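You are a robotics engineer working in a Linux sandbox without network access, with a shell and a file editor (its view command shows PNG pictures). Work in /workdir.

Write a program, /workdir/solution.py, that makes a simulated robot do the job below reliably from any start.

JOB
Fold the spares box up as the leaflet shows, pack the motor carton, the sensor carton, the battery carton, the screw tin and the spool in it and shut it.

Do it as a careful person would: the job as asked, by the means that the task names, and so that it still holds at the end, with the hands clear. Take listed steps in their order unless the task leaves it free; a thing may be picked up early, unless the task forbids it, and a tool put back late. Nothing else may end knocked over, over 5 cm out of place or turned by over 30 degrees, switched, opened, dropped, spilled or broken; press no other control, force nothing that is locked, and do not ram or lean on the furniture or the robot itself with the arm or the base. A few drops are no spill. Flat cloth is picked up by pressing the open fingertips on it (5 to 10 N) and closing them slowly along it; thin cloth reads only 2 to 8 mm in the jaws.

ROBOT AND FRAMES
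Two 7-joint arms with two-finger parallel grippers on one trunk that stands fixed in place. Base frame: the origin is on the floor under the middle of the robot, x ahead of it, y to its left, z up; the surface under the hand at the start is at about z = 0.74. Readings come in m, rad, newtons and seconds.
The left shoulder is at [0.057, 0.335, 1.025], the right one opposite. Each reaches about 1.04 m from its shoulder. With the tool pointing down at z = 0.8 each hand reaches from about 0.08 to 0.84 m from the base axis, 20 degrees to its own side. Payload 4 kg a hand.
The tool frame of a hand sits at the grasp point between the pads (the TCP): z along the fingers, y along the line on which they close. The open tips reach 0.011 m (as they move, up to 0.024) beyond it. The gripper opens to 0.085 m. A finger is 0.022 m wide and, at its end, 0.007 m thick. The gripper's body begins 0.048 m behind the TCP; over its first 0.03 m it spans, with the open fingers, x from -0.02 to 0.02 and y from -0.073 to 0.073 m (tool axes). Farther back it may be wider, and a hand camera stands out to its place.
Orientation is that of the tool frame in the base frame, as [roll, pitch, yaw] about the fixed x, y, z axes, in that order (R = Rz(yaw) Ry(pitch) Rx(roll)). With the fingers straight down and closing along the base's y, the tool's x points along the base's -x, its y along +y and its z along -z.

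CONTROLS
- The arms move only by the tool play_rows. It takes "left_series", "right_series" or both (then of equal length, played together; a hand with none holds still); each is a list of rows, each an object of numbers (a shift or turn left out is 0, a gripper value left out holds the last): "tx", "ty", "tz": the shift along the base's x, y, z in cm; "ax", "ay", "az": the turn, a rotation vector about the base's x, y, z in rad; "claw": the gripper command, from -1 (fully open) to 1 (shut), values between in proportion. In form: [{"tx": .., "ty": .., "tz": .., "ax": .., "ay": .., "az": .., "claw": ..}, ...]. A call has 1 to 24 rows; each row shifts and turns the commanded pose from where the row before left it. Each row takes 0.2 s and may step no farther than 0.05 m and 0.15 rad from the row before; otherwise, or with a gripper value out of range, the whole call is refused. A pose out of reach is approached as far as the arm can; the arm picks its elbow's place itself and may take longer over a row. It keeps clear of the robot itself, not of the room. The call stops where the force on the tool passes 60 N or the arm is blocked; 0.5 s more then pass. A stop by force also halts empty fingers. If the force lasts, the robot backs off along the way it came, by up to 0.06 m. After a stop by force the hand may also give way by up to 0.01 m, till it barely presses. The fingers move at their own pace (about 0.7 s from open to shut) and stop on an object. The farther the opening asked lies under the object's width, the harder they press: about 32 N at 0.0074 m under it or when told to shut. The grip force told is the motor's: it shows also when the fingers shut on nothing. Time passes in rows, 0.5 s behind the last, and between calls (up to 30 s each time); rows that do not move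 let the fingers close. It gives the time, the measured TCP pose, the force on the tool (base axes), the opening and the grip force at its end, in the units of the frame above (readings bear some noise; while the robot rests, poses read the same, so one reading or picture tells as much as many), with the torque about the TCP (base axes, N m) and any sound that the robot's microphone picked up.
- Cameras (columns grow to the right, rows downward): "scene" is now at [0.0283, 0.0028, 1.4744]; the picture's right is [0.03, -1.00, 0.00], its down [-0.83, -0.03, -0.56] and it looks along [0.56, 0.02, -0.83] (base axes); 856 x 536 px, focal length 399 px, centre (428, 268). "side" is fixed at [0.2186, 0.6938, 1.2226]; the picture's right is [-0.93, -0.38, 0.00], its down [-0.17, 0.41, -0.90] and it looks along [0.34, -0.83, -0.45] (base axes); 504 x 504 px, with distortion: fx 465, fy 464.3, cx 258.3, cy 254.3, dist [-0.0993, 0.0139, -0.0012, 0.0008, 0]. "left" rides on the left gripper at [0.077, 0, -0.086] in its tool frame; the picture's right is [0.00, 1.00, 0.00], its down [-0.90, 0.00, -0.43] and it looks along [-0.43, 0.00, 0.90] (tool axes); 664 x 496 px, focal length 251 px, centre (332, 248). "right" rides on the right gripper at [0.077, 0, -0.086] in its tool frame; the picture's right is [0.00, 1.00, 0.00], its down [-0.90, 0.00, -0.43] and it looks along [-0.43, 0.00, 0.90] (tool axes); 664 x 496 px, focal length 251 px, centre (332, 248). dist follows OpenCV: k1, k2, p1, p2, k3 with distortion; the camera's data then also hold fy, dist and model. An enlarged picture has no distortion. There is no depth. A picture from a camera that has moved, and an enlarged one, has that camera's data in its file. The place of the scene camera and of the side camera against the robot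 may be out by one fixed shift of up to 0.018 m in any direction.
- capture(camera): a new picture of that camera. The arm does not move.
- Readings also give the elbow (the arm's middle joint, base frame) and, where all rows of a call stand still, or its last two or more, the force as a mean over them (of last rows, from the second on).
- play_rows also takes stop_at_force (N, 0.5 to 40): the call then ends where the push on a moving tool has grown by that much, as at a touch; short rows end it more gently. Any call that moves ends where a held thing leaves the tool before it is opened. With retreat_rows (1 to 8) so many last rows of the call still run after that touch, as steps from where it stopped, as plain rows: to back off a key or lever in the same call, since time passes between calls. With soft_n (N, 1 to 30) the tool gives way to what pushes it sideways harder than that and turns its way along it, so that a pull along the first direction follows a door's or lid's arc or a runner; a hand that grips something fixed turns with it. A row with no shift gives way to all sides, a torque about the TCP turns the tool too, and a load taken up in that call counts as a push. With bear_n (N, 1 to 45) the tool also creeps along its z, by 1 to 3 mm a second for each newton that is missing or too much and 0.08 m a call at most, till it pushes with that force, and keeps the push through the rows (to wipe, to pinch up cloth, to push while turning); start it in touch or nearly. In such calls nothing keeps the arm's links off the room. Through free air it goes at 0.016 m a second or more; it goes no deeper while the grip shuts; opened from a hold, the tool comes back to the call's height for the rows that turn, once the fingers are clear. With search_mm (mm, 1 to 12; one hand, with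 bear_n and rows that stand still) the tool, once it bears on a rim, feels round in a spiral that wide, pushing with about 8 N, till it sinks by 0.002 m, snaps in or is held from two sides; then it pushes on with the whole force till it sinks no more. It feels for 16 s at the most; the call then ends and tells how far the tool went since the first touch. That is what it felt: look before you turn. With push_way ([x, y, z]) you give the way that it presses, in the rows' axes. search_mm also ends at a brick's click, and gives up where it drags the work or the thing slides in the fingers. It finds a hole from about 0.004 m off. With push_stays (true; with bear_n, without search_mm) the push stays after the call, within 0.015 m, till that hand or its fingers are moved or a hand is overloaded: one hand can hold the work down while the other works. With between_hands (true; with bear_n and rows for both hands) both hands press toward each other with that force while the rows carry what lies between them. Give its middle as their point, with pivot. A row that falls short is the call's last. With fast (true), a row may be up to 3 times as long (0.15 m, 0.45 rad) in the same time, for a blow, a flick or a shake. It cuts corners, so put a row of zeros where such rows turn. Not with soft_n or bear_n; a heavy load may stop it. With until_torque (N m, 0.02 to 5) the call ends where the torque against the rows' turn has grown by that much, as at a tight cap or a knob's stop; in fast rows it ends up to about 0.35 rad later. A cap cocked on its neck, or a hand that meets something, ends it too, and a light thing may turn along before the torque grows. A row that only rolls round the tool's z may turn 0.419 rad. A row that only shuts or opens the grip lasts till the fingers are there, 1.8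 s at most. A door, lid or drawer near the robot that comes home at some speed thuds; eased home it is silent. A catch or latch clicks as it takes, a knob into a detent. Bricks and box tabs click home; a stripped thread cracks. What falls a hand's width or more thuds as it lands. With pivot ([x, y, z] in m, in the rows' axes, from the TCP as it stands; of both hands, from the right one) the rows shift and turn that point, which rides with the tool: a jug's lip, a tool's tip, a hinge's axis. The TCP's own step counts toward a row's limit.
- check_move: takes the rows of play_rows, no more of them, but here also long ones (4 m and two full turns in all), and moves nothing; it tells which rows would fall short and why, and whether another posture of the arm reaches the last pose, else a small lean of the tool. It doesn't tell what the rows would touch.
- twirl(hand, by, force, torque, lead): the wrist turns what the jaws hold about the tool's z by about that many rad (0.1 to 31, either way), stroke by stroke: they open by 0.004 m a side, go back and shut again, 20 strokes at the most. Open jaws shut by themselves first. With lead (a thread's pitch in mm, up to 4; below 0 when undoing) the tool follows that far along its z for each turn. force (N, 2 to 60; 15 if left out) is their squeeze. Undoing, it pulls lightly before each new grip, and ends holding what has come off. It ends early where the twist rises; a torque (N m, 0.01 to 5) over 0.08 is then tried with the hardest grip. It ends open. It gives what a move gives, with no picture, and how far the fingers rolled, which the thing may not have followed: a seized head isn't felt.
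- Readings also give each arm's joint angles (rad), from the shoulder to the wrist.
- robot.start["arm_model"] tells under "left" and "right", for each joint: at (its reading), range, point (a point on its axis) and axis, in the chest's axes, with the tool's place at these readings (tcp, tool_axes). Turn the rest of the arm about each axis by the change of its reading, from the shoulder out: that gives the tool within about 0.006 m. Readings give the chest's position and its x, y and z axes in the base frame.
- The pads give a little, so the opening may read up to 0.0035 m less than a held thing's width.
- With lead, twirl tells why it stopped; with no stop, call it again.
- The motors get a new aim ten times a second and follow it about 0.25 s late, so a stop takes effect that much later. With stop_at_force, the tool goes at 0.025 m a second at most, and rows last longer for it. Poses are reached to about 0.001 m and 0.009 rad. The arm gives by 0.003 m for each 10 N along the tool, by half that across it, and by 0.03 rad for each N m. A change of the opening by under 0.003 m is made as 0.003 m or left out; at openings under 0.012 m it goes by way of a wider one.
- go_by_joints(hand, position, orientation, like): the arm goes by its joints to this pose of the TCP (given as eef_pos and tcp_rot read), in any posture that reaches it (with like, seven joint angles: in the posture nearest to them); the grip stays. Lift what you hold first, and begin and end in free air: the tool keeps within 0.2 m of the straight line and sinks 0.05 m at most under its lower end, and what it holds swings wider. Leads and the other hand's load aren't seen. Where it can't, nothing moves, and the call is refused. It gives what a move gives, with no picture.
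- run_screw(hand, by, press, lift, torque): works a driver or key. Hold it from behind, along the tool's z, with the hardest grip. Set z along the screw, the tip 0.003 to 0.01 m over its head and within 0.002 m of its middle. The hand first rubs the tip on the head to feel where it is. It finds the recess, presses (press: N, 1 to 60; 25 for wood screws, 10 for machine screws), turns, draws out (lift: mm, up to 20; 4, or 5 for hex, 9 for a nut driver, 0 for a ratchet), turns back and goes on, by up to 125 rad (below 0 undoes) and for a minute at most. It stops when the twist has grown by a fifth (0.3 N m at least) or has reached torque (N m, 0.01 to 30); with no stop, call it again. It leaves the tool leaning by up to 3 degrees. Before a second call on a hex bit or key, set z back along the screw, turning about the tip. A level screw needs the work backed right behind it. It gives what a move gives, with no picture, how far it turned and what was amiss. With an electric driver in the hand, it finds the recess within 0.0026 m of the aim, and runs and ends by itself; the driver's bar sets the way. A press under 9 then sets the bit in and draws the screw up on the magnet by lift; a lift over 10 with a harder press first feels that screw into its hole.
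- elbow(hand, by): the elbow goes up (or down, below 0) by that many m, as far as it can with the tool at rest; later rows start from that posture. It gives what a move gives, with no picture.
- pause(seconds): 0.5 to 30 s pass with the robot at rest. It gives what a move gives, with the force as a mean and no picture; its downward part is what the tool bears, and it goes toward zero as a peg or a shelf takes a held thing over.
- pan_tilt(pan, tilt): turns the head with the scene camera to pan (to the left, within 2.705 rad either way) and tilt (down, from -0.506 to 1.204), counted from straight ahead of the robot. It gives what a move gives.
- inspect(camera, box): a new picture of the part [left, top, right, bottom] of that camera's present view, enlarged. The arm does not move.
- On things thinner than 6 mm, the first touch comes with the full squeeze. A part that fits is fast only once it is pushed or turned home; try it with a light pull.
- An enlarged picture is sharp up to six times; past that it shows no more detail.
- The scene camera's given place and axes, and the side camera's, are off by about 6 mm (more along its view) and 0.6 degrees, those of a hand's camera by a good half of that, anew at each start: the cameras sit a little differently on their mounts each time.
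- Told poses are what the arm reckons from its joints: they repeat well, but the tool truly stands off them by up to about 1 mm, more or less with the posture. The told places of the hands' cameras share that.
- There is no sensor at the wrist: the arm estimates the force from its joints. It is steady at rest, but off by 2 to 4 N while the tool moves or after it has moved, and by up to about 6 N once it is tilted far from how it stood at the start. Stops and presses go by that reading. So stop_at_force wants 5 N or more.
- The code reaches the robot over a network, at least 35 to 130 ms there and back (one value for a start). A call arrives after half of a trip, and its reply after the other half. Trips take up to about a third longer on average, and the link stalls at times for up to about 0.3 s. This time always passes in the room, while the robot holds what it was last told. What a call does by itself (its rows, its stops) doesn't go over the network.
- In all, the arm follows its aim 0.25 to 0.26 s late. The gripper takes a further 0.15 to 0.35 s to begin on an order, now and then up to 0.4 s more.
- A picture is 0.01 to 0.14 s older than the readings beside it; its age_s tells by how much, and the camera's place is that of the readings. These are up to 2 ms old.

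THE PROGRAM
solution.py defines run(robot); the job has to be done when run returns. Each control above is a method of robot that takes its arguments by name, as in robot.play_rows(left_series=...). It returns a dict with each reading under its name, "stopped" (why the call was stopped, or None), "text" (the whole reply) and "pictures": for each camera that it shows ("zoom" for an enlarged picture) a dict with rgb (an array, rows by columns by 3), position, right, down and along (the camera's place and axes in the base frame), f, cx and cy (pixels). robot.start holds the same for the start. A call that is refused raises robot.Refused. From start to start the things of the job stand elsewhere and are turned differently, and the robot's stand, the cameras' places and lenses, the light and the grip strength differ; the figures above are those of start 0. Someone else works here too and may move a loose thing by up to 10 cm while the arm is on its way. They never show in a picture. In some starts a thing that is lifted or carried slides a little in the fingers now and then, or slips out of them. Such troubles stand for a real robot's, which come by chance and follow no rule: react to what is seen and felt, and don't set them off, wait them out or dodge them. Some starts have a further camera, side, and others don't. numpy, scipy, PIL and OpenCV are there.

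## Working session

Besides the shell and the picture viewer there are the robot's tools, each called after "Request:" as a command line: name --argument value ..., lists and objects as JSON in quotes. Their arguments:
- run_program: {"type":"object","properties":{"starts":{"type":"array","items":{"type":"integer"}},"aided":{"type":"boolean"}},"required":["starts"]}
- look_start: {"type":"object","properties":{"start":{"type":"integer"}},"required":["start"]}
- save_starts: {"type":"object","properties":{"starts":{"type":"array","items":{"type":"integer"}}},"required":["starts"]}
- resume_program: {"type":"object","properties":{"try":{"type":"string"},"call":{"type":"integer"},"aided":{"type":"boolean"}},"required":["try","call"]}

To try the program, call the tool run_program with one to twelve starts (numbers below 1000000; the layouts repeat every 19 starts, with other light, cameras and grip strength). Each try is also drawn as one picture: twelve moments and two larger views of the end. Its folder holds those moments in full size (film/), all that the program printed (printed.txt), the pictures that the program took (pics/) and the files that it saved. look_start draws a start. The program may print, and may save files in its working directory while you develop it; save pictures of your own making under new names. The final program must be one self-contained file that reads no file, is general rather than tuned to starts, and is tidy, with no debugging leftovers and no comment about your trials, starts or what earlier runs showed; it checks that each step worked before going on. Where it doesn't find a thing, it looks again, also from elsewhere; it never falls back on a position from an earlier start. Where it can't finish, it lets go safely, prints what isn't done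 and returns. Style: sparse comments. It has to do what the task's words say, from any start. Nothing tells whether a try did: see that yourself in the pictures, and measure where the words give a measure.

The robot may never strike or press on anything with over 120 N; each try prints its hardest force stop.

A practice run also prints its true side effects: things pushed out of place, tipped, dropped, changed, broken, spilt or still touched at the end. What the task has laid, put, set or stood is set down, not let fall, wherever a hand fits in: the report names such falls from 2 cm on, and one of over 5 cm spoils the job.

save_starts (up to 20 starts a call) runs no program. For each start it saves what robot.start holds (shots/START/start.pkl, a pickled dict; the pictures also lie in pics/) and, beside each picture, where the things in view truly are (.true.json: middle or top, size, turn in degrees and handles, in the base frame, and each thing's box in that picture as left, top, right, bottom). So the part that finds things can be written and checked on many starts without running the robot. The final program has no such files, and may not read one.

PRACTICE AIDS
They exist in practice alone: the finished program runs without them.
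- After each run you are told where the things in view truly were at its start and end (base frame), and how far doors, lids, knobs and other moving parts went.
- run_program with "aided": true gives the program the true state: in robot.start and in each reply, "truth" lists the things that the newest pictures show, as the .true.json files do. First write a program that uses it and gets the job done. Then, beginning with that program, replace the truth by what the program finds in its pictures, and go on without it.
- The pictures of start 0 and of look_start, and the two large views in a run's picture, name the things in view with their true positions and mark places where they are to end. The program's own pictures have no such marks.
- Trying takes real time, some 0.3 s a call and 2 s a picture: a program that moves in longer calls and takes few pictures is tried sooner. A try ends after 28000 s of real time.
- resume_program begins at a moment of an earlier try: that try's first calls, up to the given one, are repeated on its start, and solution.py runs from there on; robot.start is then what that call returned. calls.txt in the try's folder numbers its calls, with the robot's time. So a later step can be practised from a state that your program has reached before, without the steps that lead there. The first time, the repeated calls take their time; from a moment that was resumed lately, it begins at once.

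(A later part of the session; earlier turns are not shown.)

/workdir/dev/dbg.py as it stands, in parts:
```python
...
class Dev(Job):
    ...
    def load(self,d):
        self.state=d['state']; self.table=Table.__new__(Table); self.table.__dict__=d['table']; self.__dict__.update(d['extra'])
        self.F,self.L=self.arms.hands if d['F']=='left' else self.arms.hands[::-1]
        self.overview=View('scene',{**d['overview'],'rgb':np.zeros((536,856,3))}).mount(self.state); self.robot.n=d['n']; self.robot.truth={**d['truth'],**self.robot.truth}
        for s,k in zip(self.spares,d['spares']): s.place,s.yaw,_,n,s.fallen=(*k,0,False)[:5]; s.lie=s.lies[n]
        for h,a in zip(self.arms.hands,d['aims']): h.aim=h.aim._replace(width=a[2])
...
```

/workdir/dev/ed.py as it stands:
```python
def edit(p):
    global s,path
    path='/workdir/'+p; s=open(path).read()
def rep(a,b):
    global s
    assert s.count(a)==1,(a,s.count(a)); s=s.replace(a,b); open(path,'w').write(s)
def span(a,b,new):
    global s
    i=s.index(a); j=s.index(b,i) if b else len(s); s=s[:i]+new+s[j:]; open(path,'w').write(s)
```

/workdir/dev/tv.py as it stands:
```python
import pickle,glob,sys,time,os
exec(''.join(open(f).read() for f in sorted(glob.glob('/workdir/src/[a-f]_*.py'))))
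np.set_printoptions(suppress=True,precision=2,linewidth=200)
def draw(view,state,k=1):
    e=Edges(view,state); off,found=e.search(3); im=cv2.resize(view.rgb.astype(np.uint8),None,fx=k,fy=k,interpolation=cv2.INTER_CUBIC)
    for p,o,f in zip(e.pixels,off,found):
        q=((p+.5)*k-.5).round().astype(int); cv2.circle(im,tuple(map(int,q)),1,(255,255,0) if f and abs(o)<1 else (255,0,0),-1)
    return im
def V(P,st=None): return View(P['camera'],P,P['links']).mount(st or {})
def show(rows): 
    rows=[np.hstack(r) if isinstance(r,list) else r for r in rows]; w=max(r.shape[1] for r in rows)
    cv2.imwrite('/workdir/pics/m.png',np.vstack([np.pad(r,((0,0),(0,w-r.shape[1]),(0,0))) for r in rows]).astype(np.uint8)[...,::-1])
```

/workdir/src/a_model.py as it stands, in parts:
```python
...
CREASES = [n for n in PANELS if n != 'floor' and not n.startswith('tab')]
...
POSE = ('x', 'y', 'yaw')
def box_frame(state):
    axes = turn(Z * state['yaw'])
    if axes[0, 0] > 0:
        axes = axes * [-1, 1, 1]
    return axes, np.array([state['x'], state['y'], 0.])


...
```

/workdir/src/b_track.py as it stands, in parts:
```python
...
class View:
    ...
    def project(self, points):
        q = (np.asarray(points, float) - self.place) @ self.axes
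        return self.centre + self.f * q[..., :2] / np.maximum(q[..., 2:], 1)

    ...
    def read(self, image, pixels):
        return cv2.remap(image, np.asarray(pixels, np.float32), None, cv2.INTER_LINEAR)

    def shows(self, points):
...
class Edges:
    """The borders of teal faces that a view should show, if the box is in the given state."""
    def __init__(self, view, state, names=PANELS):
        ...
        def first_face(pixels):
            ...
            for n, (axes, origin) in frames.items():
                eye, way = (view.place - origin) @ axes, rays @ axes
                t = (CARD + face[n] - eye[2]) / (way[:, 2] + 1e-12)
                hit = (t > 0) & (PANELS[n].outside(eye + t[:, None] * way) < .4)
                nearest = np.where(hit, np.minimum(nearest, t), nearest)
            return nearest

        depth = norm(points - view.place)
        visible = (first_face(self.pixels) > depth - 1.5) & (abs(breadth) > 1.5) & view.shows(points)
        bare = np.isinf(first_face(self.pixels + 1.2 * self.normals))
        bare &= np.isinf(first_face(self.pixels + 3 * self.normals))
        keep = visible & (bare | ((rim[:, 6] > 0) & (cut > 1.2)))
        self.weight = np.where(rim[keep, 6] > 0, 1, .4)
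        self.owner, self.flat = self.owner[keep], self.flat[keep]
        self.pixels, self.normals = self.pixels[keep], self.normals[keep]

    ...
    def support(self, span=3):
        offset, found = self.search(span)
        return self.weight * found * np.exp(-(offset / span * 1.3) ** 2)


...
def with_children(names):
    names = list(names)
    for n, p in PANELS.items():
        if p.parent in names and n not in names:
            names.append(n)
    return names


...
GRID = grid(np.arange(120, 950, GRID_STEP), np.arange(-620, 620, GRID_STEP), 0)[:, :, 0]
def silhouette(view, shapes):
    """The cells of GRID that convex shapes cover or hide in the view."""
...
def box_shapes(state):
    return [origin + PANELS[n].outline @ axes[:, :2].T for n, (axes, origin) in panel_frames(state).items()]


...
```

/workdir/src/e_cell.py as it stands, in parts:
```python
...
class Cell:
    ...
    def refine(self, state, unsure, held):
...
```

View /workdir/pics/m.png

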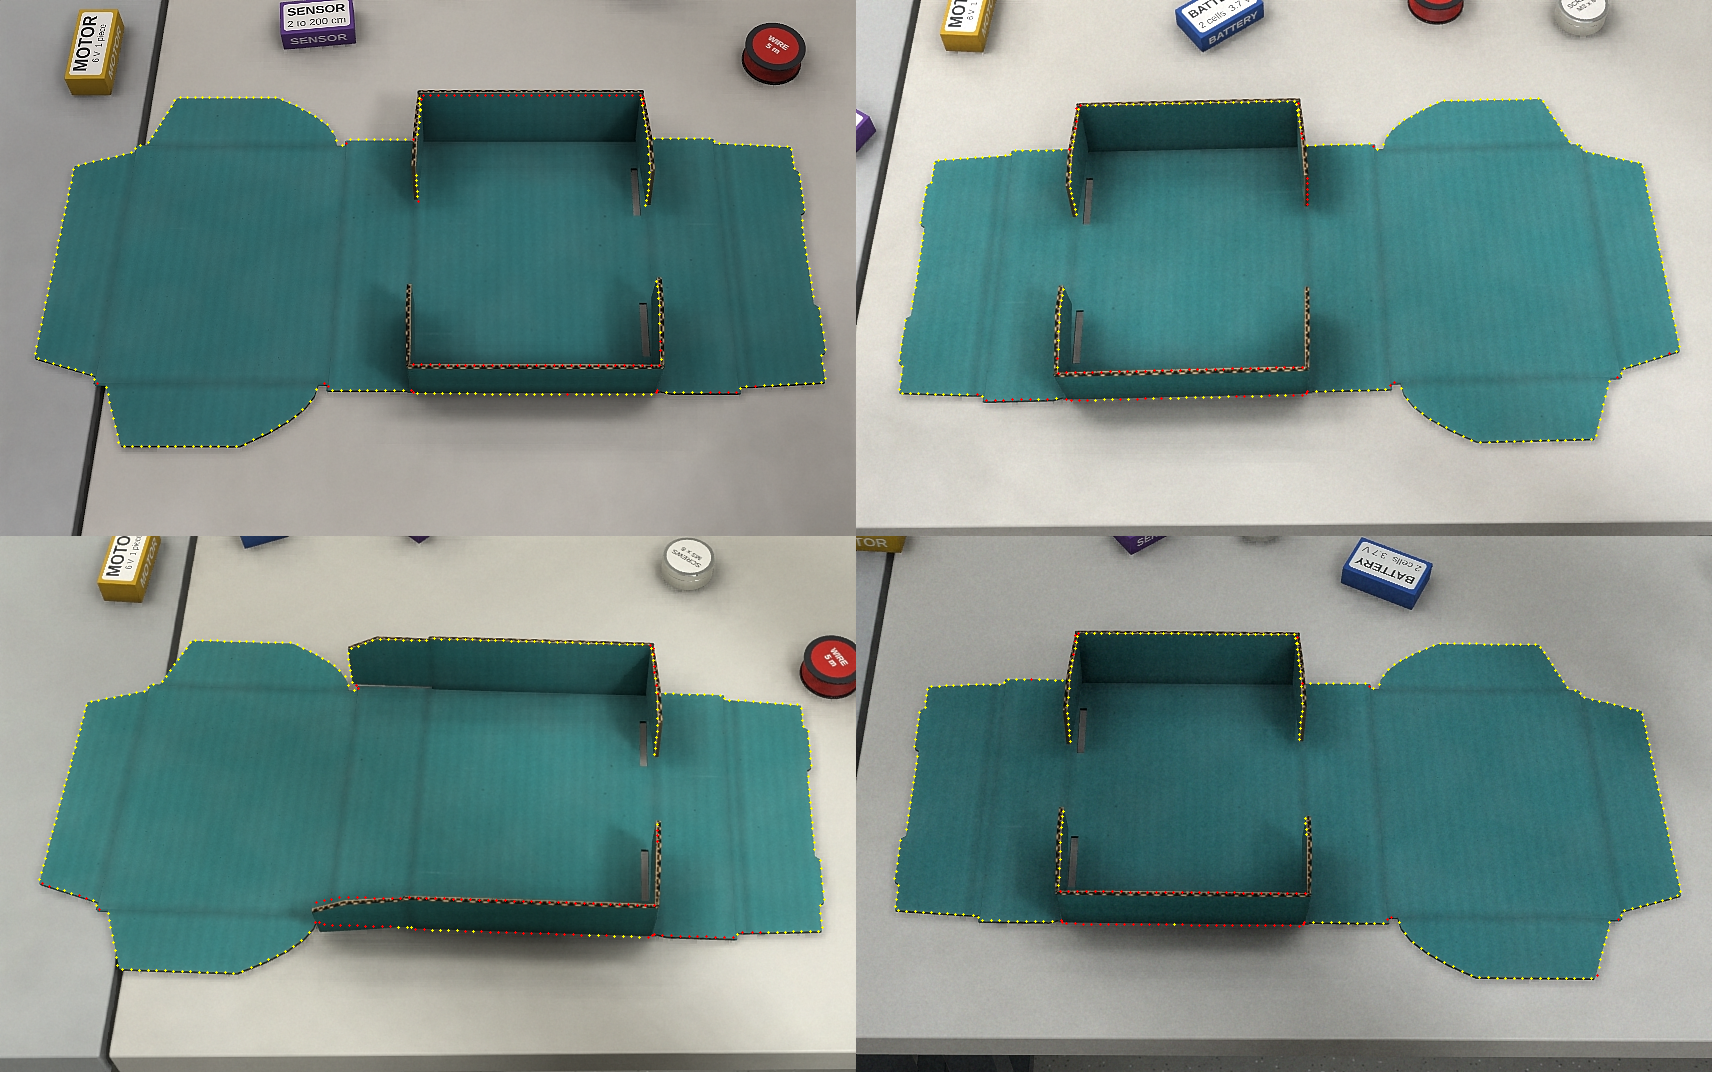

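```bash
cd /workdir && cat > dev/tr.py <<'E'
# re-run Cell.refine on saved tracking pictures
exec(open('/workdir/dev/tv.py').read())
import multiprocessing as mp
cv2.setNumThreads(1)
if len(sys.argv)>2: exec(open(sys.argv[2]).read())
def one(f):
    d=pickle.load(open(f,'rb'))
    if not d['unsure']: return None
    c=Cell.__new__(Cell); v=V(d['view'],d['before']); c.zoom=lambda *a:v
    t=time.process_time(); sc,s=c.refine(d['before'],d['unsure'],False); t=time.process_time()-t
    T=d['truth']; Fr=d.get('fresh',{})
    return f[14:],sc,t,{n:(round(s[n]),round(d['after'][n]),round(T.get(n,-99)),n in Fr) for n in d['unsure']}
files=sorted(glob.glob('/workdir/runs/'+sys.argv[1]+'/t*.pkl'))
with mp.Pool(2) as p: R=[r for r in p.map(one,files) if r]
bad=0
for f,sc,t,r in R:
    if any(fr and (abs(a-c)>5 or abs(b-c)>5) for a,b,c,fr in r.values()): print(f,'%.2f'%sc,r); bad+=any(fr and abs(a-c)>5 for a,b,c,fr in r.values())
print(len(R),'bad',bad,'time mean %.2f max %.2f'%(np.mean([r[2] for r in R]),max(r[2] for r in R)),'score min %.2f mean %.3f'%(min(r[1] for r in R),np.mean([r[1] for r in R])))
E
OMP_NUM_THREADS=1 python3 dev/tr.py '05[35]*'
```

```text
053_start0/t0191.pkl 0.80 {'top': (24, 24, 0, True)}
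053_start0/t0196.pkl 0.78 {'front': (53, 53, 51, True), 'top': (21, 21, 1, True)}
053_start2/t0174.pkl 0.69 {'top': (20, 20, 0, True)}
053_start2/t0179.pkl 0.70 {'front': (53, 53, 51, True), 'top': (21, 21, 2, True)}
053_start3/t0173.pkl 0.71 {'top': (15, 15, 0, True)}
053_start3/t0178.pkl 0.68 {'front': (51, 51, 51, True), 'top': (20, 20, 2, True)}
055_start14/t0256.pkl 0.75 {'top': (21, 21, 0, True)}
055_start14/t0261.pkl 0.71 {'front': (52, 52, 51, True), 'top': (20, 20, 1, True)}
055_start2/t0184.pkl 0.75 {'top': (21, 21, 0, True)}
055_start2/t0189.pkl 0.71 {'front': (52, 52, 51, True), 'top': (21, 21, 1, True)}
055_start3/t0173.pkl 0.73 {'top': (20, 20, 0, True)}
055_start3/t0178.pkl 0.70 {'front': (52, 52, 51, True), 'top': (20, 20, 1, True)}
055_start7/t0219.pkl 0.76 {'top': (24, 24, 0, True)}
055_start7/t0224.pkl 0.68 {'front': (53, 53, 51, True), 'top': (21, 21, 1, True)}
172 bad 14 time mean 0.13 max 0.21 score min 0.41 mean 0.719
```

```bash
cd /workdir && sed -i "s/if any(fr and (abs(a-c)>5 or abs(b-c)>5) for a,b,c,fr in r.values()): print(f,'%.2f'%sc,r); bad+=any(fr and abs(a-c)>5 for a,b,c,fr in r.values())/r.pop('top',0)\n    if any((abs(a-c)>5 or abs(b-c)>5) for a,b,c,fr in r.values()): print(f,'%.2f'%sc,r); bad+=any(abs(a-c)>5 for a,b,c,fr in r.values())/" dev/tr.py && OMP_NUM_THREADS=1 python3 dev/tr.py '05[35]*' && python3 - <<'E'
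exec(open('/workdir/dev/ed.py').read())
edit('src/b_track.py')
rep("""        visible = (first_face(self.pixels) > depth - 1.5) & (abs(breadth) > 1.5) & view.shows(points)
        bare = np.isinf(first_face(self.pixels + 1.2 * self.normals))
        bare &= np.isinf(first_face(self.pixels + 3 * self.normals))
        keep = visible & (bare | ((rim[:, 6] > 0) & (cut > 1.2)))
""","""        visible = (first_face(self.pixels) > depth - 1.5) & view.shows(points)
        inner, near, outer = (np.isfinite(first_face(self.pixels + k * self.normals)) for k in (-3, 1.2, 3))
        keep = visible & inner & (~(near | outer) | ((rim[:, 6] > 0) & (cut > 1.2)))
""")
E
OMP_NUM_THREADS=1 python3 dev/tr.py '05[35]*'
```

```text
053_start0/t0178.pkl 0.84 {'back ear+': (76, 76, 88, False)}
055_start1/t0201.pkl 0.71 {'back ear+': (1, 1, 88, False)}
055_start1/t0204.pkl 0.70 {'back ear+': (1, 1, 88, False)}
055_start1/t0221.pkl 0.69 {'back ear+': (1, 1, 89, False)}
055_start1/t0224.pkl 0.70 {'back ear+': (1, 1, 89, False)}
055_start1/t0241.pkl 0.69 {'back ear+': (1, 1, 90, False)}
055_start11/t0209.pkl 0.75 {'back ear+': (1, 1, 88, False)}
055_start11/t0212.pkl 0.73 {'back ear+': (1, 1, 88, False)}
055_start11/t0229.pkl 0.77 {'back ear+': (1, 1, 88, False)}
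055_start11/t0232.pkl 0.76 {'back ear+': (1, 1, 88, False)}
055_start11/t0249.pkl 0.74 {'back ear+': (1, 1, 88, False)}
055_start14/t0501.pkl 0.42 {'back': (86, 86, 87, False), 'lid': (95, 95, 93, False), 'flap': (65, 65, 87, False)}
055_start2/t0426.pkl 0.54 {'back': (87, 87, 87, False), 'lid': (94, 94, 92, False), 'flap': (60, 60, 87, False)}
055_start3/t0426.pkl 0.43 {'back': (84, 84, 87, False), 'lid': (95, 95, 92, False), 'flap': (95, 95, 87, False)}
055_start7/t0152.pkl 0.72 {'front ear+': (-1, -1, 88, False)}
055_start7/t0525.pkl 0.46 {'back': (86, 86, 87, False), 'lid': (95, 95, 92, False), 'flap': (95, 95, 88, False)}
055_start7/t0529.pkl 0.46 {'back': (86, 86, 87, False), 'lid': (95, 95, 92, False), 'flap': (95, 95, 88, False)}
172 bad 17 time mean 0.13 max 0.20 score min 0.41 mean 0.719
053_start0/t0112.pkl 0.86 {'side+': (63, 86, 85, False)}
053_start0/t0178.pkl 0.85 {'back ear+': (88, 76, 88, False)}
053_start2/t0095.pkl 0.88 {'side+': (60, 86, 85, False)}
055_start1/t0124.pkl 0.86 {'side+': (63, 87, 86, False)}
055_start1/t0201.pkl 0.74 {'back ear+': (87, 1, 88, False)}
055_start1/t0204.pkl 0.74 {'back ear+': (87, 1, 88, False)}
055_start1/t0221.pkl 0.72 {'back ear+': (88, 1, 89, False)}
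055_start1/t0224.pkl 0.73 {'back ear+': (88, 1, 89, False)}
055_start1/t0241.pkl 0.72 {'back ear+': (89, 1, 90, False)}
055_start11/t0143.pkl 0.87 {'side+': (64, 86, 85, False)}
055_start11/t0209.pkl 0.74 {'back ear+': (1, 1, 88, False)}
055_start11/t0212.pkl 0.75 {'back ear+': (87, 1, 88, False)}
055_start11/t0229.pkl 0.78 {'back ear+': (88, 1, 88, False)}
055_start11/t0232.pkl 0.78 {'back ear+': (88, 1, 88, False)}
055_start11/t0249.pkl 0.76 {'back ear+': (87, 1, 88, False)}
055_start14/t0166.pkl 0.86 {'side+': (64, 86, 85, False)}
055_start14/t0501.pkl 0.43 {'back': (90, 86, 87, False), 'lid': (85, 95, 93, False), 'flap': (75, 65, 87, False)}
055_start2/t0094.pkl 0.87 {'side+': (60, 86, 85, False)}
055_start2/t0426.pkl 0.53 {'back': (87, 87, 87, False), 'lid': (94, 94, 92, False), 'flap': (60, 60, 87, False)}
055_start3/t0094.pkl 0.86 {'side+': (57, 87, 86, False)}
055_start3/t0426.pkl 0.36 {'back': (88, 84, 87, False), 'lid': (70, 95, 92, False), 'flap': (95, 95, 87, False)}
055_start3/t0430.pkl 0.36 {'back': (88, 84, 87, False), 'lid': (70, 95, 92, False), 'flap': (95, 85, 87, False)}
055_start7/t0152.pkl 0.75 {'front ear+': (89, -1, 88, False)}
055_start7/t0525.pkl 0.46 {'back': (86, 86, 87, False), 'lid': (95, 95, 92, False), 'flap': (95, 95, 88, False)}
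055_start7/t0529.pkl 0.46 {'back': (86, 86, 87, False), 'lid': (95, 95, 92, False), 'flap': (95, 95, 88, False)}
172 bad 14 time mean 0.14 max 0.23 score min 0.36 mean 0.721
```

```bash
cd /workdir && sed -i "s/r.pop('top',0)/r.pop('top',0); r.pop('flap',0) if 'lid' in r else 0/" dev/tr.py && cat > /tmp/v1.py <<'E'
def scan(views, state, options):
    names = with_children(options[0])
    def score(option):
        edges = [Edges(view, {**state, **option}, names) for view in views]
        return sum((e.support(4)/e.weight - .3).sum() for e in edges)
    return {**state, **max(options, key=score)}
E
cat > /tmp/v2.py <<'E'
def scan(views, state, options):
    def score(option):
        edges = [Edges(view, {**state, **option}) for view in views]
        return sum((e.support(4)/e.weight - .3).sum() for e in edges)
    return {**state, **max(options, key=score)}
E
cat > /tmp/v3.py <<'E'
def scan(views, state, options):
    def score(option):
        edges = [Edges(view, {**state, **option}) for view in views]
        return sum((e.support(4) - .3*e.weight).sum() for e in edges)
    return {**state, **max(options, key=score)}
E
for v in 1 2 3; do echo v$v; OMP_NUM_THREADS=1 python3 dev/tr.py '05[35]*' /tmp/v$v.py | grep -v "(8[5-9], \(1\|-1\|76\), "; done
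```

```text
v1
053_start2/t0095.pkl 0.88 {'side+': (60, 86, 85, False)}
055_start1/t0124.pkl 0.78 {'side+': (68, 87, 86, False)}
055_start11/t0209.pkl 0.74 {'back ear+': (1, 1, 88, False)}
055_start14/t0166.pkl 0.77 {'side+': (68, 86, 85, False)}
055_start3/t0426.pkl 0.36 {'back': (88, 84, 87, False), 'lid': (70, 95, 92, False)}
055_start3/t0430.pkl 0.36 {'back': (88, 84, 87, False), 'lid': (70, 95, 92, False)}
172 bad 6 time mean 0.14 max 0.23 score min 0.36 mean 0.718
v2
055_start1/t0124.pkl 0.78 {'side+': (68, 87, 86, False)}
172 bad 1 time mean 0.27 max 0.43 score min 0.40 mean 0.717
v3
053_start2/t0095.pkl 0.88 {'side+': (60, 86, 85, False)}
055_start1/t0124.pkl 0.86 {'side+': (63, 87, 86, False)}
055_start11/t0143.pkl 0.87 {'side+': (64, 86, 85, False)}
055_start14/t0166.pkl 0.86 {'side+': (64, 86, 85, False)}
055_start2/t0094.pkl 0.87 {'side+': (60, 86, 85, False)}
055_start3/t0094.pkl 0.86 {'side+': (57, 87, 86, False)}
055_start3/t0426.pkl 0.36 {'back': (88, 84, 87, False), 'lid': (70, 95, 92, False)}
055_start3/t0430.pkl 0.36 {'back': (88, 84, 87, False), 'lid': (70, 95, 92, False)}
172 bad 8 time mean 0.28 max 0.43 score min 0.36 mean 0.719
```

```bash
cd /workdir && cat > dev/tm.py <<'E'
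# margins of scan variants
exec(open('/workdir/dev/tv.py').read())
import multiprocessing as mp
cv2.setNumThreads(1)
def one(f):
    d=pickle.load(open(f,'rb'))
    if not d['unsure']: return []
    v=V(d['view'],d['after']); T=d['truth']; out=[]
    st={**d['after'],**{n:T[n] for n in d['unsure'] if n in T and n!='top'}}
    for n,angles in d['unsure'].items():
        if n=='top' or n not in T or (n=='flap' and 'lid' in d['unsure']): continue
        A=np.arange(angles[0],angles[-1]+1); S=[]
        base=st if 'lid' not in d['unsure'] else st
        for a in A:
            e=Edges(v,{**base,n:a}); s=e.support(4); s3=e.support(3); own=np.isin(e.owner,[e.names.index(k) for k in with_children([n])])
            S.append([(s-.3*e.weight)[own].sum(),(s-.3*e.weight).sum(),(s/e.weight-.3).sum(),(s/e.weight-.45).sum(),(s3/e.weight-.3).sum()])
        S=np.array(S); near=abs(A-T[n])<=5; far=abs(A-T[n])>9
        out.append((f[14:],n,round(T[n]),S[near].max(0)-S[far].max(0),A[S.argmax(0)]))
    return out
files=sorted(glob.glob('/workdir/runs/'+sys.argv[1]+'/t*.pkl'))
with mp.Pool(2) as p: R=sum(p.map(one,files),[])
for n in sorted({r[1] for r in R}):
    M=np.array([r[3] for r in R if r[1]==n]); print(n.ljust(12),len(M),'min',M.min(0).round(1),'median',np.median(M,0).round(1))
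for r in R:
    if r[3][2]<5: print(r)
E
time OMP_NUM_THREADS=1 python3 dev/tm.py '05[35]*'
```

```text
back         27 min [20.  20.5 42.4 43.6 37.2] median [ 83.1  83.1  99.4 100.7  94.3]
back ear+    17 min [1.8 5.9 6.  6.1 4.5] median [4.8 8.4 8.6 8.8 8.3]
back ear-    9 min [10.4 10.1  9.8  8.7  7.3] median [12.4 12.4 11.6 11.7 11.9]
flap         14 min [4.7 4.7 4.7 4.8 5.5] median [17.7 18.4 20.4 20.4 21. ]
front        14 min [17.4 24.  39.9 37.9 33.9] median [30.  33.4 47.  49.1 44. ]
front ear+   11 min [3.7 6.  6.  4.6 5.2] median [4.4 7.4 7.4 7.4 7.6]
front ear-   9 min [7.8 7.7 7.6 8.7 8.5] median [10.  10.5 10.1 11.3 11.4]
lid          8 min [-12.8 -12.8  -7.8  -1.3 -10. ] median [ 0.3  3.5  4.7  6.1 -2.4]
side+        18 min [-0.7 -0.6  3.3  0.7  4.4] median [22.2 22.9 26.6 24.  26.7]
side-        18 min [4.5 4.5 4.5 4.5 7.5] median [25.  25.  25.  26.2 36.9]
wing+        14 min [ 7.6  7.7 13.9 13.9 14.2] median [12.1 12.  16.6 15.7 17.8]
wing-        26 min [2.7 2.7 2.7 2.5 3.8] median [23.4 23.4 23.4 23.5 24.6]
('053_start0/t0244.pkl', 'flap', 24, array([4.72, 4.72, 4.72, 4.87, 5.7 ]), array([24, 24, 24, 24, 24]))
('053_start0/t0281.pkl', 'wing-', 24, array([3.24, 3.24, 3.24, 3.09, 4.53]), array([21, 21, 21, 21, 21]))
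('053_start0/t0429.pkl', 'lid', 92, array([-1.62,  3.27,  4.78,  6.03,  1.31]), array([82, 94, 94, 94, 91]))
('055_start1/t0124.pkl', 'side+', 86, array([-0.65, -0.61,  3.28,  0.73,  4.37]), array([63, 63, 87, 87, 87]))
('055_start11/t0102.pkl', 'side-', 26, array([4.53, 4.53, 4.53, 4.53, 7.51]), array([27, 27, 27, 27, 27]))
('055_start14/t0142.pkl', 'side-', 25, array([4.85, 4.85, 4.85, 4.85, 8.05]), array([25, 25, 25, 25, 25]))
('055_start14/t0299.pkl', 'flap', 27, array([4.78, 4.78, 4.78, 4.78, 5.67]), array([24, 24, 24, 24, 24]))
('055_start14/t0336.pkl', 'wing-', 25, array([2.66, 2.66, 2.66, 2.51, 3.77]), array([23, 23, 23, 23, 23]))
('055_start14/t0501.pkl', 'lid', 93, array([ 1.63,  3.82, -0.44,  4.51, -9.95]), array([94, 94, 18, 94, 23]))
('055_start14/t0505.pkl', 'lid', 93, array([ 0.43,  2.03,  3.93,  4.53, -3.17]), array([95, 95, 92, 92, 30]))
('055_start3/t0426.pkl', 'lid', 92, array([-12.77, -12.82,  -7.78,  -1.33, -10.02]), array([70, 70, 70, 70, 70]))
('055_start7/t0289.pkl', 'flap', 26, array([4.69, 4.69, 4.69, 4.84, 5.52]), array([25, 25, 25, 25, 25]))
('055_start7/t0333.pkl', 'wing-', 25, array([3.59, 3.59, 3.59, 3.74, 5.57]), array([24, 24, 24, 24, 24]))
('055_start7/t0525.pkl', 'lid', 92, array([ 0.99,  7.62,  4.71, 10.26, -2.4 ]), array([91, 93, 93, 93, 18]))
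real	1m9.881s
user	2m13.540s
sys	0m0.686s
```

```bash
cd /workdir && python3 - <<'E'
exec(open('/workdir/dev/tv.py').read())
ims=[]
for r,n in (('055_start3',426),('055_start14',501),('055_start7',525),('053_start0',429)):
    d=pickle.load(open(f'/workdir/runs/{r}/t{n:04d}.pkl','rb')); v=V(d['view'],d['after'])
    st={**d['after'],**{k:d['truth'][k] for k in d['unsure']}}
    im=draw(v,st)
    ims.append(im)
    print(r,{k:(round(st[k]),round(d['truth'][k])) for k in [*POSE,*CREASES]})
show([ims[:2],ims[2:]])
E
```

```text
055_start3 {'x': (539, 538), 'y': (113, 112), 'yaw': (180, 180), 'front': (90, 89), 'top': (89, 91), 'inner': (90, 88), 'back': (87, 87), 'lid': (92, 92), 'flap': (87, 87), 'side+': (89, 90), 'front ear+': (89, 90), 'back ear+': (88, 89), 'wing+': (101, 100), 'side-': (89, 90), 'front ear-': (89, 90), 'back ear-': (84, 89), 'wing-': (98, 98)}
055_start14 {'x': (434, 433), 'y': (19, 20), 'yaw': (1, 1), 'front': (89, 89), 'top': (89, 93), 'inner': (90, 86), 'back': (87, 87), 'lid': (93, 93), 'flap': (87, 87), 'side+': (89, 90), 'front ear+': (89, 90), 'back ear+': (89, 89), 'wing+': (103, 101), 'side-': (89, 90), 'front ear-': (89, 90), 'back ear-': (87, 89), 'wing-': (99, 100)}
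055_start7 {'x': (499, 500), 'y': (0, 0), 'yaw': (360, 1), 'front': (89, 89), 'top': (89, 91), 'inner': (90, 89), 'back': (87, 87), 'lid': (92, 92), 'flap': (88, 88), 'side+': (89, 89), 'front ear+': (89, 90), 'back ear+': (87, 89), 'wing+': (100, 98), 'side-': (89, 89), 'front ear-': (89, 90), 'back ear-': (86, 89), 'wing-': (96, 97)}
053_start0 {'x': (444, 444), 'y': (50, 50), 'yaw': (180, 179), 'front': (89, 89), 'top': (89, 91), 'inner': (90, 88), 'back': (87, 87), 'lid': (92, 92), 'flap': (88, 87), 'side+': (89, 89), 'front ear+': (89, 90), 'back ear+': (76, 89), 'wing+': (103, 101), 'side-': (89, 89), 'front ear-': (89, 90), 'back ear-': (85, 89), 'wing-': (99, 99)}
```

View /workdir/pics/m.png

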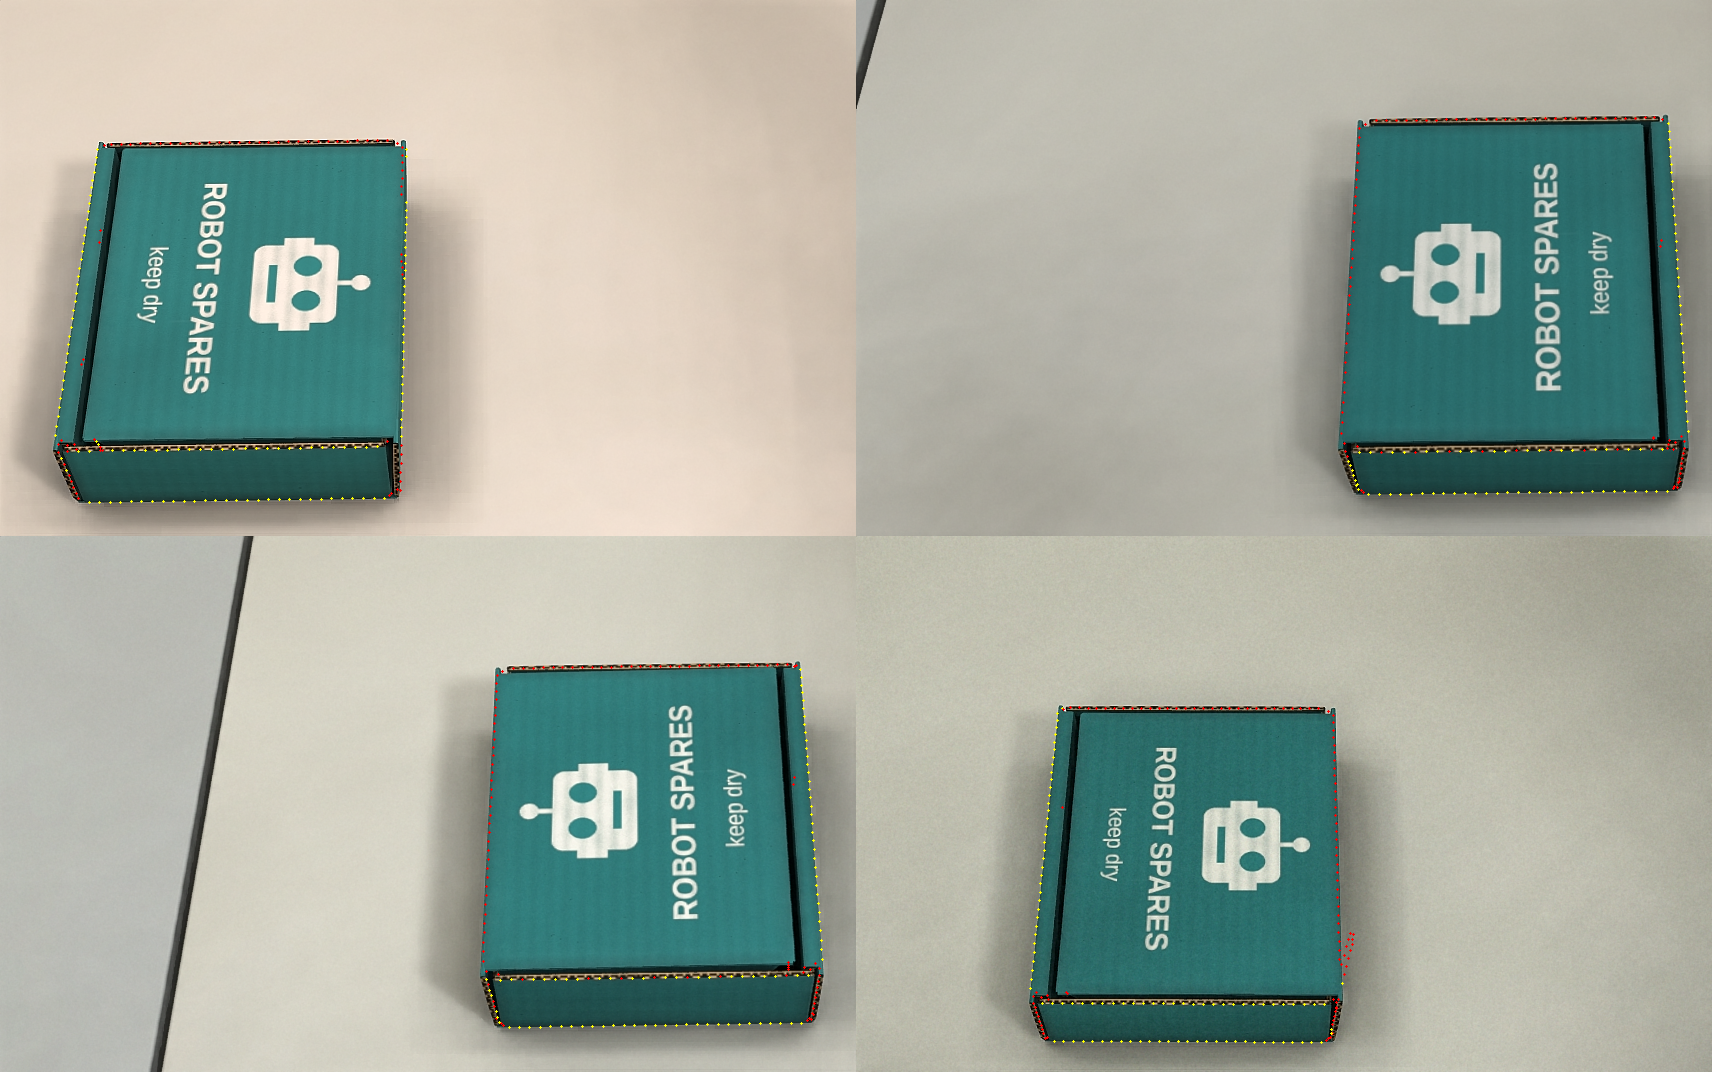

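```bash
cd /workdir && python3 - <<'E'
exec(open('/workdir/dev/ed.py').read())
edit('dev/tm.py')
rep("""        for a in A:
""","""        px=v.project(GRID); teal=v.read(v.teal,px)>.22*v.read(v.level,px)+4; shown=v.shows(GRID)
        for a in A:
            ar=((silhouette(v,box_shapes({**base,n:a}))^teal)&shown).sum()
""")
rep("[(s-.3*e.weight)[own].sum(),(s-.3*e.weight).sum(),(s/e.weight-.3).sum(),(s/e.weight-.45).sum(),(s3/e.weight-.3).sum()]","[(s/e.weight-.3).sum(),(s/e.weight-.3).sum()-.03*ar,(s/e.weight-.3).sum()-.06*ar,(s/e.weight-.3).sum()-.12*ar,(s3/e.weight-.3).sum()-.06*ar]")
E
time OMP_NUM_THREADS=1 python3 dev/tm.py '05[35]*'
```

```text
back         27 min [42.4 52.7 63.  83.6 55.1] median [ 99.4 138.7 167.4 230.5 163.5]
back ear+    17 min [6.  6.  6.  6.  4.5] median [8.6 8.6 8.6 8.6 8.3]
back ear-    9 min [9.8 9.8 9.3 8.3 8.9] median [11.6 11.  10.8  9.4 11. ]
flap         14 min [4.7 4.5 4.1 3.1 4.6] median [20.4 19.3 17.7 14.4 18.6]
front        14 min [39.9 41.4 42.5 44.6 37. ] median [47.  55.6 60.9 72.4 56.7]
front ear+   11 min [6.  6.  6.  6.  5.2] median [7.4 7.4 7.4 7.4 7.6]
front ear-   9 min [7.6 7.  6.4 5.2 7.3] median [10.1  9.6  9.2  8.3 10.1]
lid          8 min [-7.8  7.5 11.1 18.3  6.3] median [ 4.7 10.9 16.  25.6 13.7]
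side+        18 min [3.3 3.3 3.3 3.4 4.4] median [26.6 28.8 28.3 26.3 26.4]
side-        18 min [ 4.5  6.6  8.7 12.8 11.6] median [25.  25.3 26.5 29.7 37.3]
wing+        14 min [13.9 13.  11.7  9.5 11.5] median [16.6 17.3 16.8 15.9 17.3]
wing-        26 min [2.7 3.3 3.8 5.  4.9] median [23.4 22.1 19.2 13.2 19.6]
('053_start0/t0244.pkl', 'flap', 24, array([4.72, 4.59, 4.08, 3.06, 4.58]), array([24, 25, 25, 25, 25]))
('053_start0/t0281.pkl', 'wing-', 24, array([3.24, 4.02, 4.8 , 6.36, 6.09]), array([21, 21, 21, 21, 21]))
('055_start1/t0124.pkl', 'side+', 86, array([3.28, 3.31, 3.34, 3.4 , 4.43]), array([87, 87, 87, 87, 87]))
('055_start14/t0299.pkl', 'flap', 27, array([4.78, 5.05, 4.83, 4.17, 6.09]), array([24, 24, 26, 26, 26]))
('055_start14/t0336.pkl', 'wing-', 25, array([2.66, 3.25, 3.82, 4.96, 4.95]), array([23, 23, 23, 23, 23]))
('055_start7/t0289.pkl', 'flap', 26, array([4.69, 4.48, 4.27, 3.85, 5.1 ]), array([25, 25, 25, 25, 25]))
real	1m24.534s
user	2m44.545s
sys	0m1.009s
```

```bash
cd /workdir && python3 - <<'E'
exec(open('/workdir/dev/tv.py').read())
d=pickle.load(open(f'/workdir/runs/055_start1/t0124.pkl','rb')); v=V(d['view'],d['after'])
ims=[]
for a in (87,68,63):
    st={**d['after'],'side+':a}
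    im=draw(v,st,3)
    c=(v.project(box_frame(st)[1]+box_frame(st)[0]@[95,0,20])*3).astype(int)
    ims.append(im[c[1]-130:c[1]+130,max(0,c[0]-750):c[0]+750])
show(ims)
for a in range(56,96,2):
    e=Edges(v,{**d['after'],'side+':a}); s=e.support(4)/e.weight; own=np.isin(e.owner,[e.names.index(k) for k in with_children(['side+'])])
    print(a,len(s),own.sum(),s[own].sum().round(1),(s-.3).sum().round(1))
E
```

```text
56 294 59 7.5 146.9
58 294 59 7.6 147.0
60 291 57 9.0 148.7
62 290 56 29.1 169.1
64 285 51 31.0 172.5
66 297 14 0.3 156.7
68 301 57 39.6 177.4
70 342 108 36.3 160.7
72 343 110 37.0 161.1
74 341 112 38.3 161.0
76 340 111 38.8 161.8
78 338 109 38.1 161.7
80 337 108 38.1 162.0
82 338 108 37.5 161.8
84 337 107 40.5 165.0
86 337 107 60.3 184.9
88 336 106 50.8 175.7
90 336 106 30.9 155.8
92 335 105 30.8 156.0
94 344 105 30.7 153.9
```

View /workdir/pics/m.png

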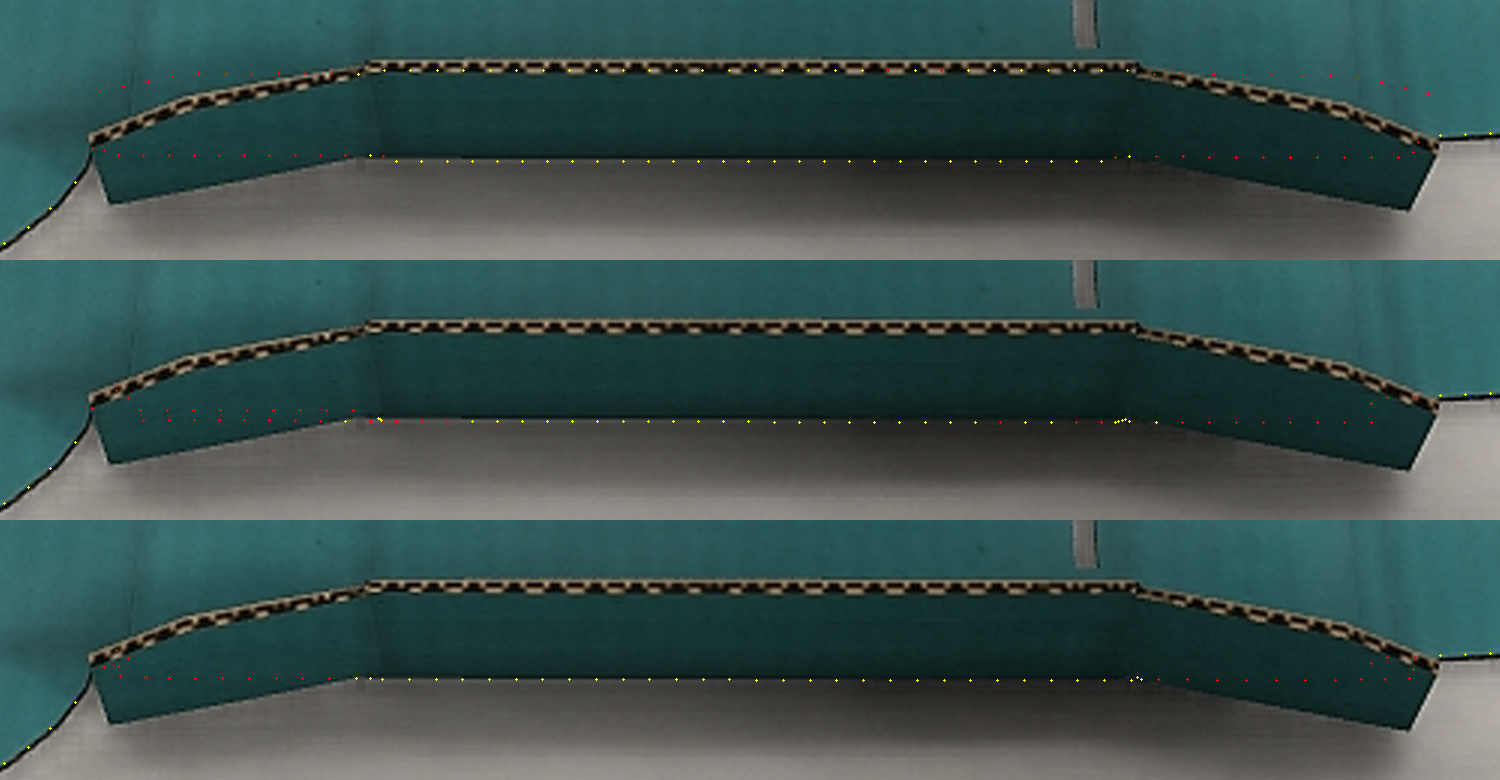

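```bash
cd /workdir && python3 - <<'E'
import pickle,glob
for f in sorted(glob.glob('runs/05[35]*/t*.pkl')):
    d=pickle.load(open(f,'rb'))
    if 'side+' in d['unsure'] and d['truth']['side+']>60: print(f,{k:round(v) for k,v in d['truth'].items() if 'ear' in k or 'side' in k})
E
grep -n "range(" src/e_cell.py src/f_job.py
```

```text
runs/053_start0/t0112.pkl {'front ear+': -7, 'back ear-': -1, 'side+': 85, 'back ear+': -7, 'side-': 83, 'front ear-': -1}
runs/053_start2/t0095.pkl {'front ear+': -8, 'back ear-': -1, 'side+': 85, 'back ear+': -8, 'side-': 82, 'front ear-': -1}
runs/053_start3/t0094.pkl {'back ear+': -10, 'front ear+': -10, 'side+': 86, 'back ear-': -1, 'front ear-': -1, 'side-': 83}
runs/055_start1/t0124.pkl {'front ear-': -1, 'side-': 84, 'back ear+': -11, 'back ear-': -1, 'side+': 86, 'front ear+': -11}
runs/055_start11/t0143.pkl {'back ear-': -1, 'side+': 85, 'front ear+': -8, 'back ear+': -8, 'front ear-': -1, 'side-': 84}
runs/055_start14/t0166.pkl {'back ear+': -8, 'side+': 85, 'back ear-': -1, 'front ear+': -8, 'front ear-': -1, 'side-': 82}
runs/055_start2/t0094.pkl {'front ear+': -8, 'back ear-': -1, 'side+': 85, 'back ear+': -8, 'side-': 83, 'front ear-': -1}
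runs/055_start3/t0094.pkl {'back ear+': -10, 'front ear+': -10, 'side+': 86, 'back ear-': -1, 'front ear-': -1, 'side-': 83}
runs/055_start7/t0120.pkl {'back ear+': -6, 'side+': 84, 'side-': 83, 'front ear-': -1, 'back ear-': -1, 'front ear+': -6}
src/e_cell.py:36:        for height in range(80 if load else 110, 230, 30):
src/e_cell.py:120:        self.state = find_box(self.overview.mount({}), dict.fromkeys(CREASES, 0.), range(0, 360, 3))
src/e_cell.py:150:            guess = find_box(self.capture('scene'), self.state, self.state['yaw'] + np.arange(-60, 61, 3))
src/e_cell.py:205:            for angle in range(0, 360, 30 if spare.lie.round else 90):
src/e_cell.py:225:        for _ in range(3):
src/f_job.py:31:        for shift in range(-80, 121, 10):
src/f_job.py:78:        for attempt in range(8):
src/f_job.py:124:        self.unsure = {name: range(0, 112, 4)}
src/f_job.py:128:            self.track({name: range(0, 40, 4)}, held=True)
src/f_job.py:151:        self.unsure = {name: range(-20, 112, 4)}
src/f_job.py:173:        self.unsure = {'front': range(0, 72, 4), 'top': range(0, 100, 5)}
src/f_job.py:177:            self.track({'top': range(0, 60, 4)}, held=True)
src/f_job.py:195:        self.unsure = {'front': range(40, 96, 5)}
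src/f_job.py:253:        self.track({'back': range(0, 50, 3)}, held=True)
src/f_job.py:260:        self.unsure = {'back': range(0, 70, 3), 'wing-': range(84, 110, 4)}
src/f_job.py:314:        self.unsure = {'back': range(30, 96, 5), 'lid': range(0, 96, 5), 'flap': range(50, 96, 5)}
```

```bash
cd /workdir && python3 - <<'E'
import pickle,glob,numpy as np
for f in sorted(glob.glob('runs/055_start14/state*.pkl')):
    d=pickle.load(open(f,'rb'))
    print(f[-6:-4],d['n'],round(d['state']['x']),round(d['state']['y']),[(k[:8],(np.array(t['centre'])*1000).round().astype(int).tolist(),round(t['yaw'])) for k,t in d['truth'].items() if not k.startswith('spares') and not any(w in k for w in('carton','tin','spool'))])
E
cat runs/055_start14/printed.txt | head -70
```

```text
# 0 d the spares 0
# 1 make room 38
 T 116 431 57 2.9 e -2.3 37.1 -0.1 a0.22 
# 2 ar side wall 129
 T 142 431 18 -0.5 e 0.2 -1.3 -0.5 a0.94 si-=25(25)
 T 148 433 18 -0.6 e -0.3 -0.5 -0.6 a0.94 si-=83(~82)
# 3 ar side wall 148
 T 160 437 18 0.9 e 0.2 -1.5 -0.1 a0.94 si+=22(22)
 T 166 434 17 1.1 e 0.6 -0.5 0.1 a0.77 si+=86(~85)
# 4 ar front ear 166
 T 182 435 17 0.8 e 0.6 -0.9 -0.2 a0.76 fe-=87(~86)
# 5 ar front ear 182
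 T 198 434 16 0.6 e 0.7 -0.7 -0.4 a0.74 fe+=88(~88)
# 6 far back ear 198
 T 216 436 17 1.0 e 0.4 -1.0 -0.0 a0.73 be-=87(~87)
# 7 ear back ear 216
 T 243 423 21 0.1 e -0.1 -0.6 0.1 a0.80 be+=89(~89)
# 8 e front wall 243
 T 256 424 17 0.0 e 0.3 -0.5 0.0 a0.75 to=21(0)
 T 261 425 16 0.1 e 0.5 -0.5 0.1 a0.72 fr=52(51) to=20(1)
# 9 e front wall 261
  !! 281 ['heard: click, click']
 T 287 428 14 -0.9 e 0.9 -1.4 0.1 a0.70 fr=89(~89)
# 10 old the flap 287
 T 299 432 20 -0.8 e 0.6 -0.4 0.2 a0.62 fl=25(27)
 T 305 430 20 -0.7 e 1.3 -1.0 0.3 a0.69 fl=59(58)
# 11 he near wing 305
 T 318 431 23 -1.3 e 0.5 -1.3 -0.3 a0.58 wi+=20(20)
 T 324 426 20 -1.1 e 1.0 -0.6 -0.1 a0.66 wi+=103(102)
# 12 the far wing 324
 T 336 431 26 -0.3 e 1.2 -0.4 -0.3 a0.61 wi-=23(25)
 T 342 431 23 -0.4 e 0.4 -1.0 -0.4 a0.66 wi-=102(~101)
# 13 he back wall 342
 T 357 433 25 0.6 e 0.5 -1.0 -0.4 a0.65 ba=25(25)
 T 367 433 24 0.5 e 1.2 -0.8 0.5 a0.55 ba=43(~43) wi-=99(~100)
# 14 motor carton 367
  !! 376 ['stopped in row 9 (left hand): the held thing left the tool; the commanded pose is now the measured one']
FAILED 376 pack the motor carton : stopped in row 9 (left hand): the held thing left the tool; the commanded pose is now the measured one
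 T 379 433 24 0.5 e 1.2 -0.8 0.5 a0.55 ba=43(~43) wi-=99(~100)
 S 381 motor  scene 4 0.41 [616 115   0] lie 0 e [-3.5 -1.4] -0
# 15 ensor carton 399
# 16 ttery carton 419
# 17 he screw tin 438
# 18 ck the spool 458
# 19 the contents 477
# 20 shut the lid 479
 T 501 434 19 0.6 e 0.6 -0.9 -0.4 a0.42 ba=86(~87) li=95(~93) fl=65(~87)
 T 505 434 19 0.6 e 0.6 -0.7 -0.4 a0.41 ba=86(~87) li=95(~93) fl=90(~87)
END 21 call 505 x=433 y=20 ya=1 in=86 to=93 wi-=100 fr=89 fl=87 li=93 be+=89 ba=87 si+=90 wi+=101 be-=89 fe+=90 fe-=90 si-=90 376 pack the motor carton: stopped in row 9 (left hand): the held thing left the tool; the commanTraceback (most recent call last):
  File "<stdin>", line 4, in <module>
KeyError: 'yaw'
```

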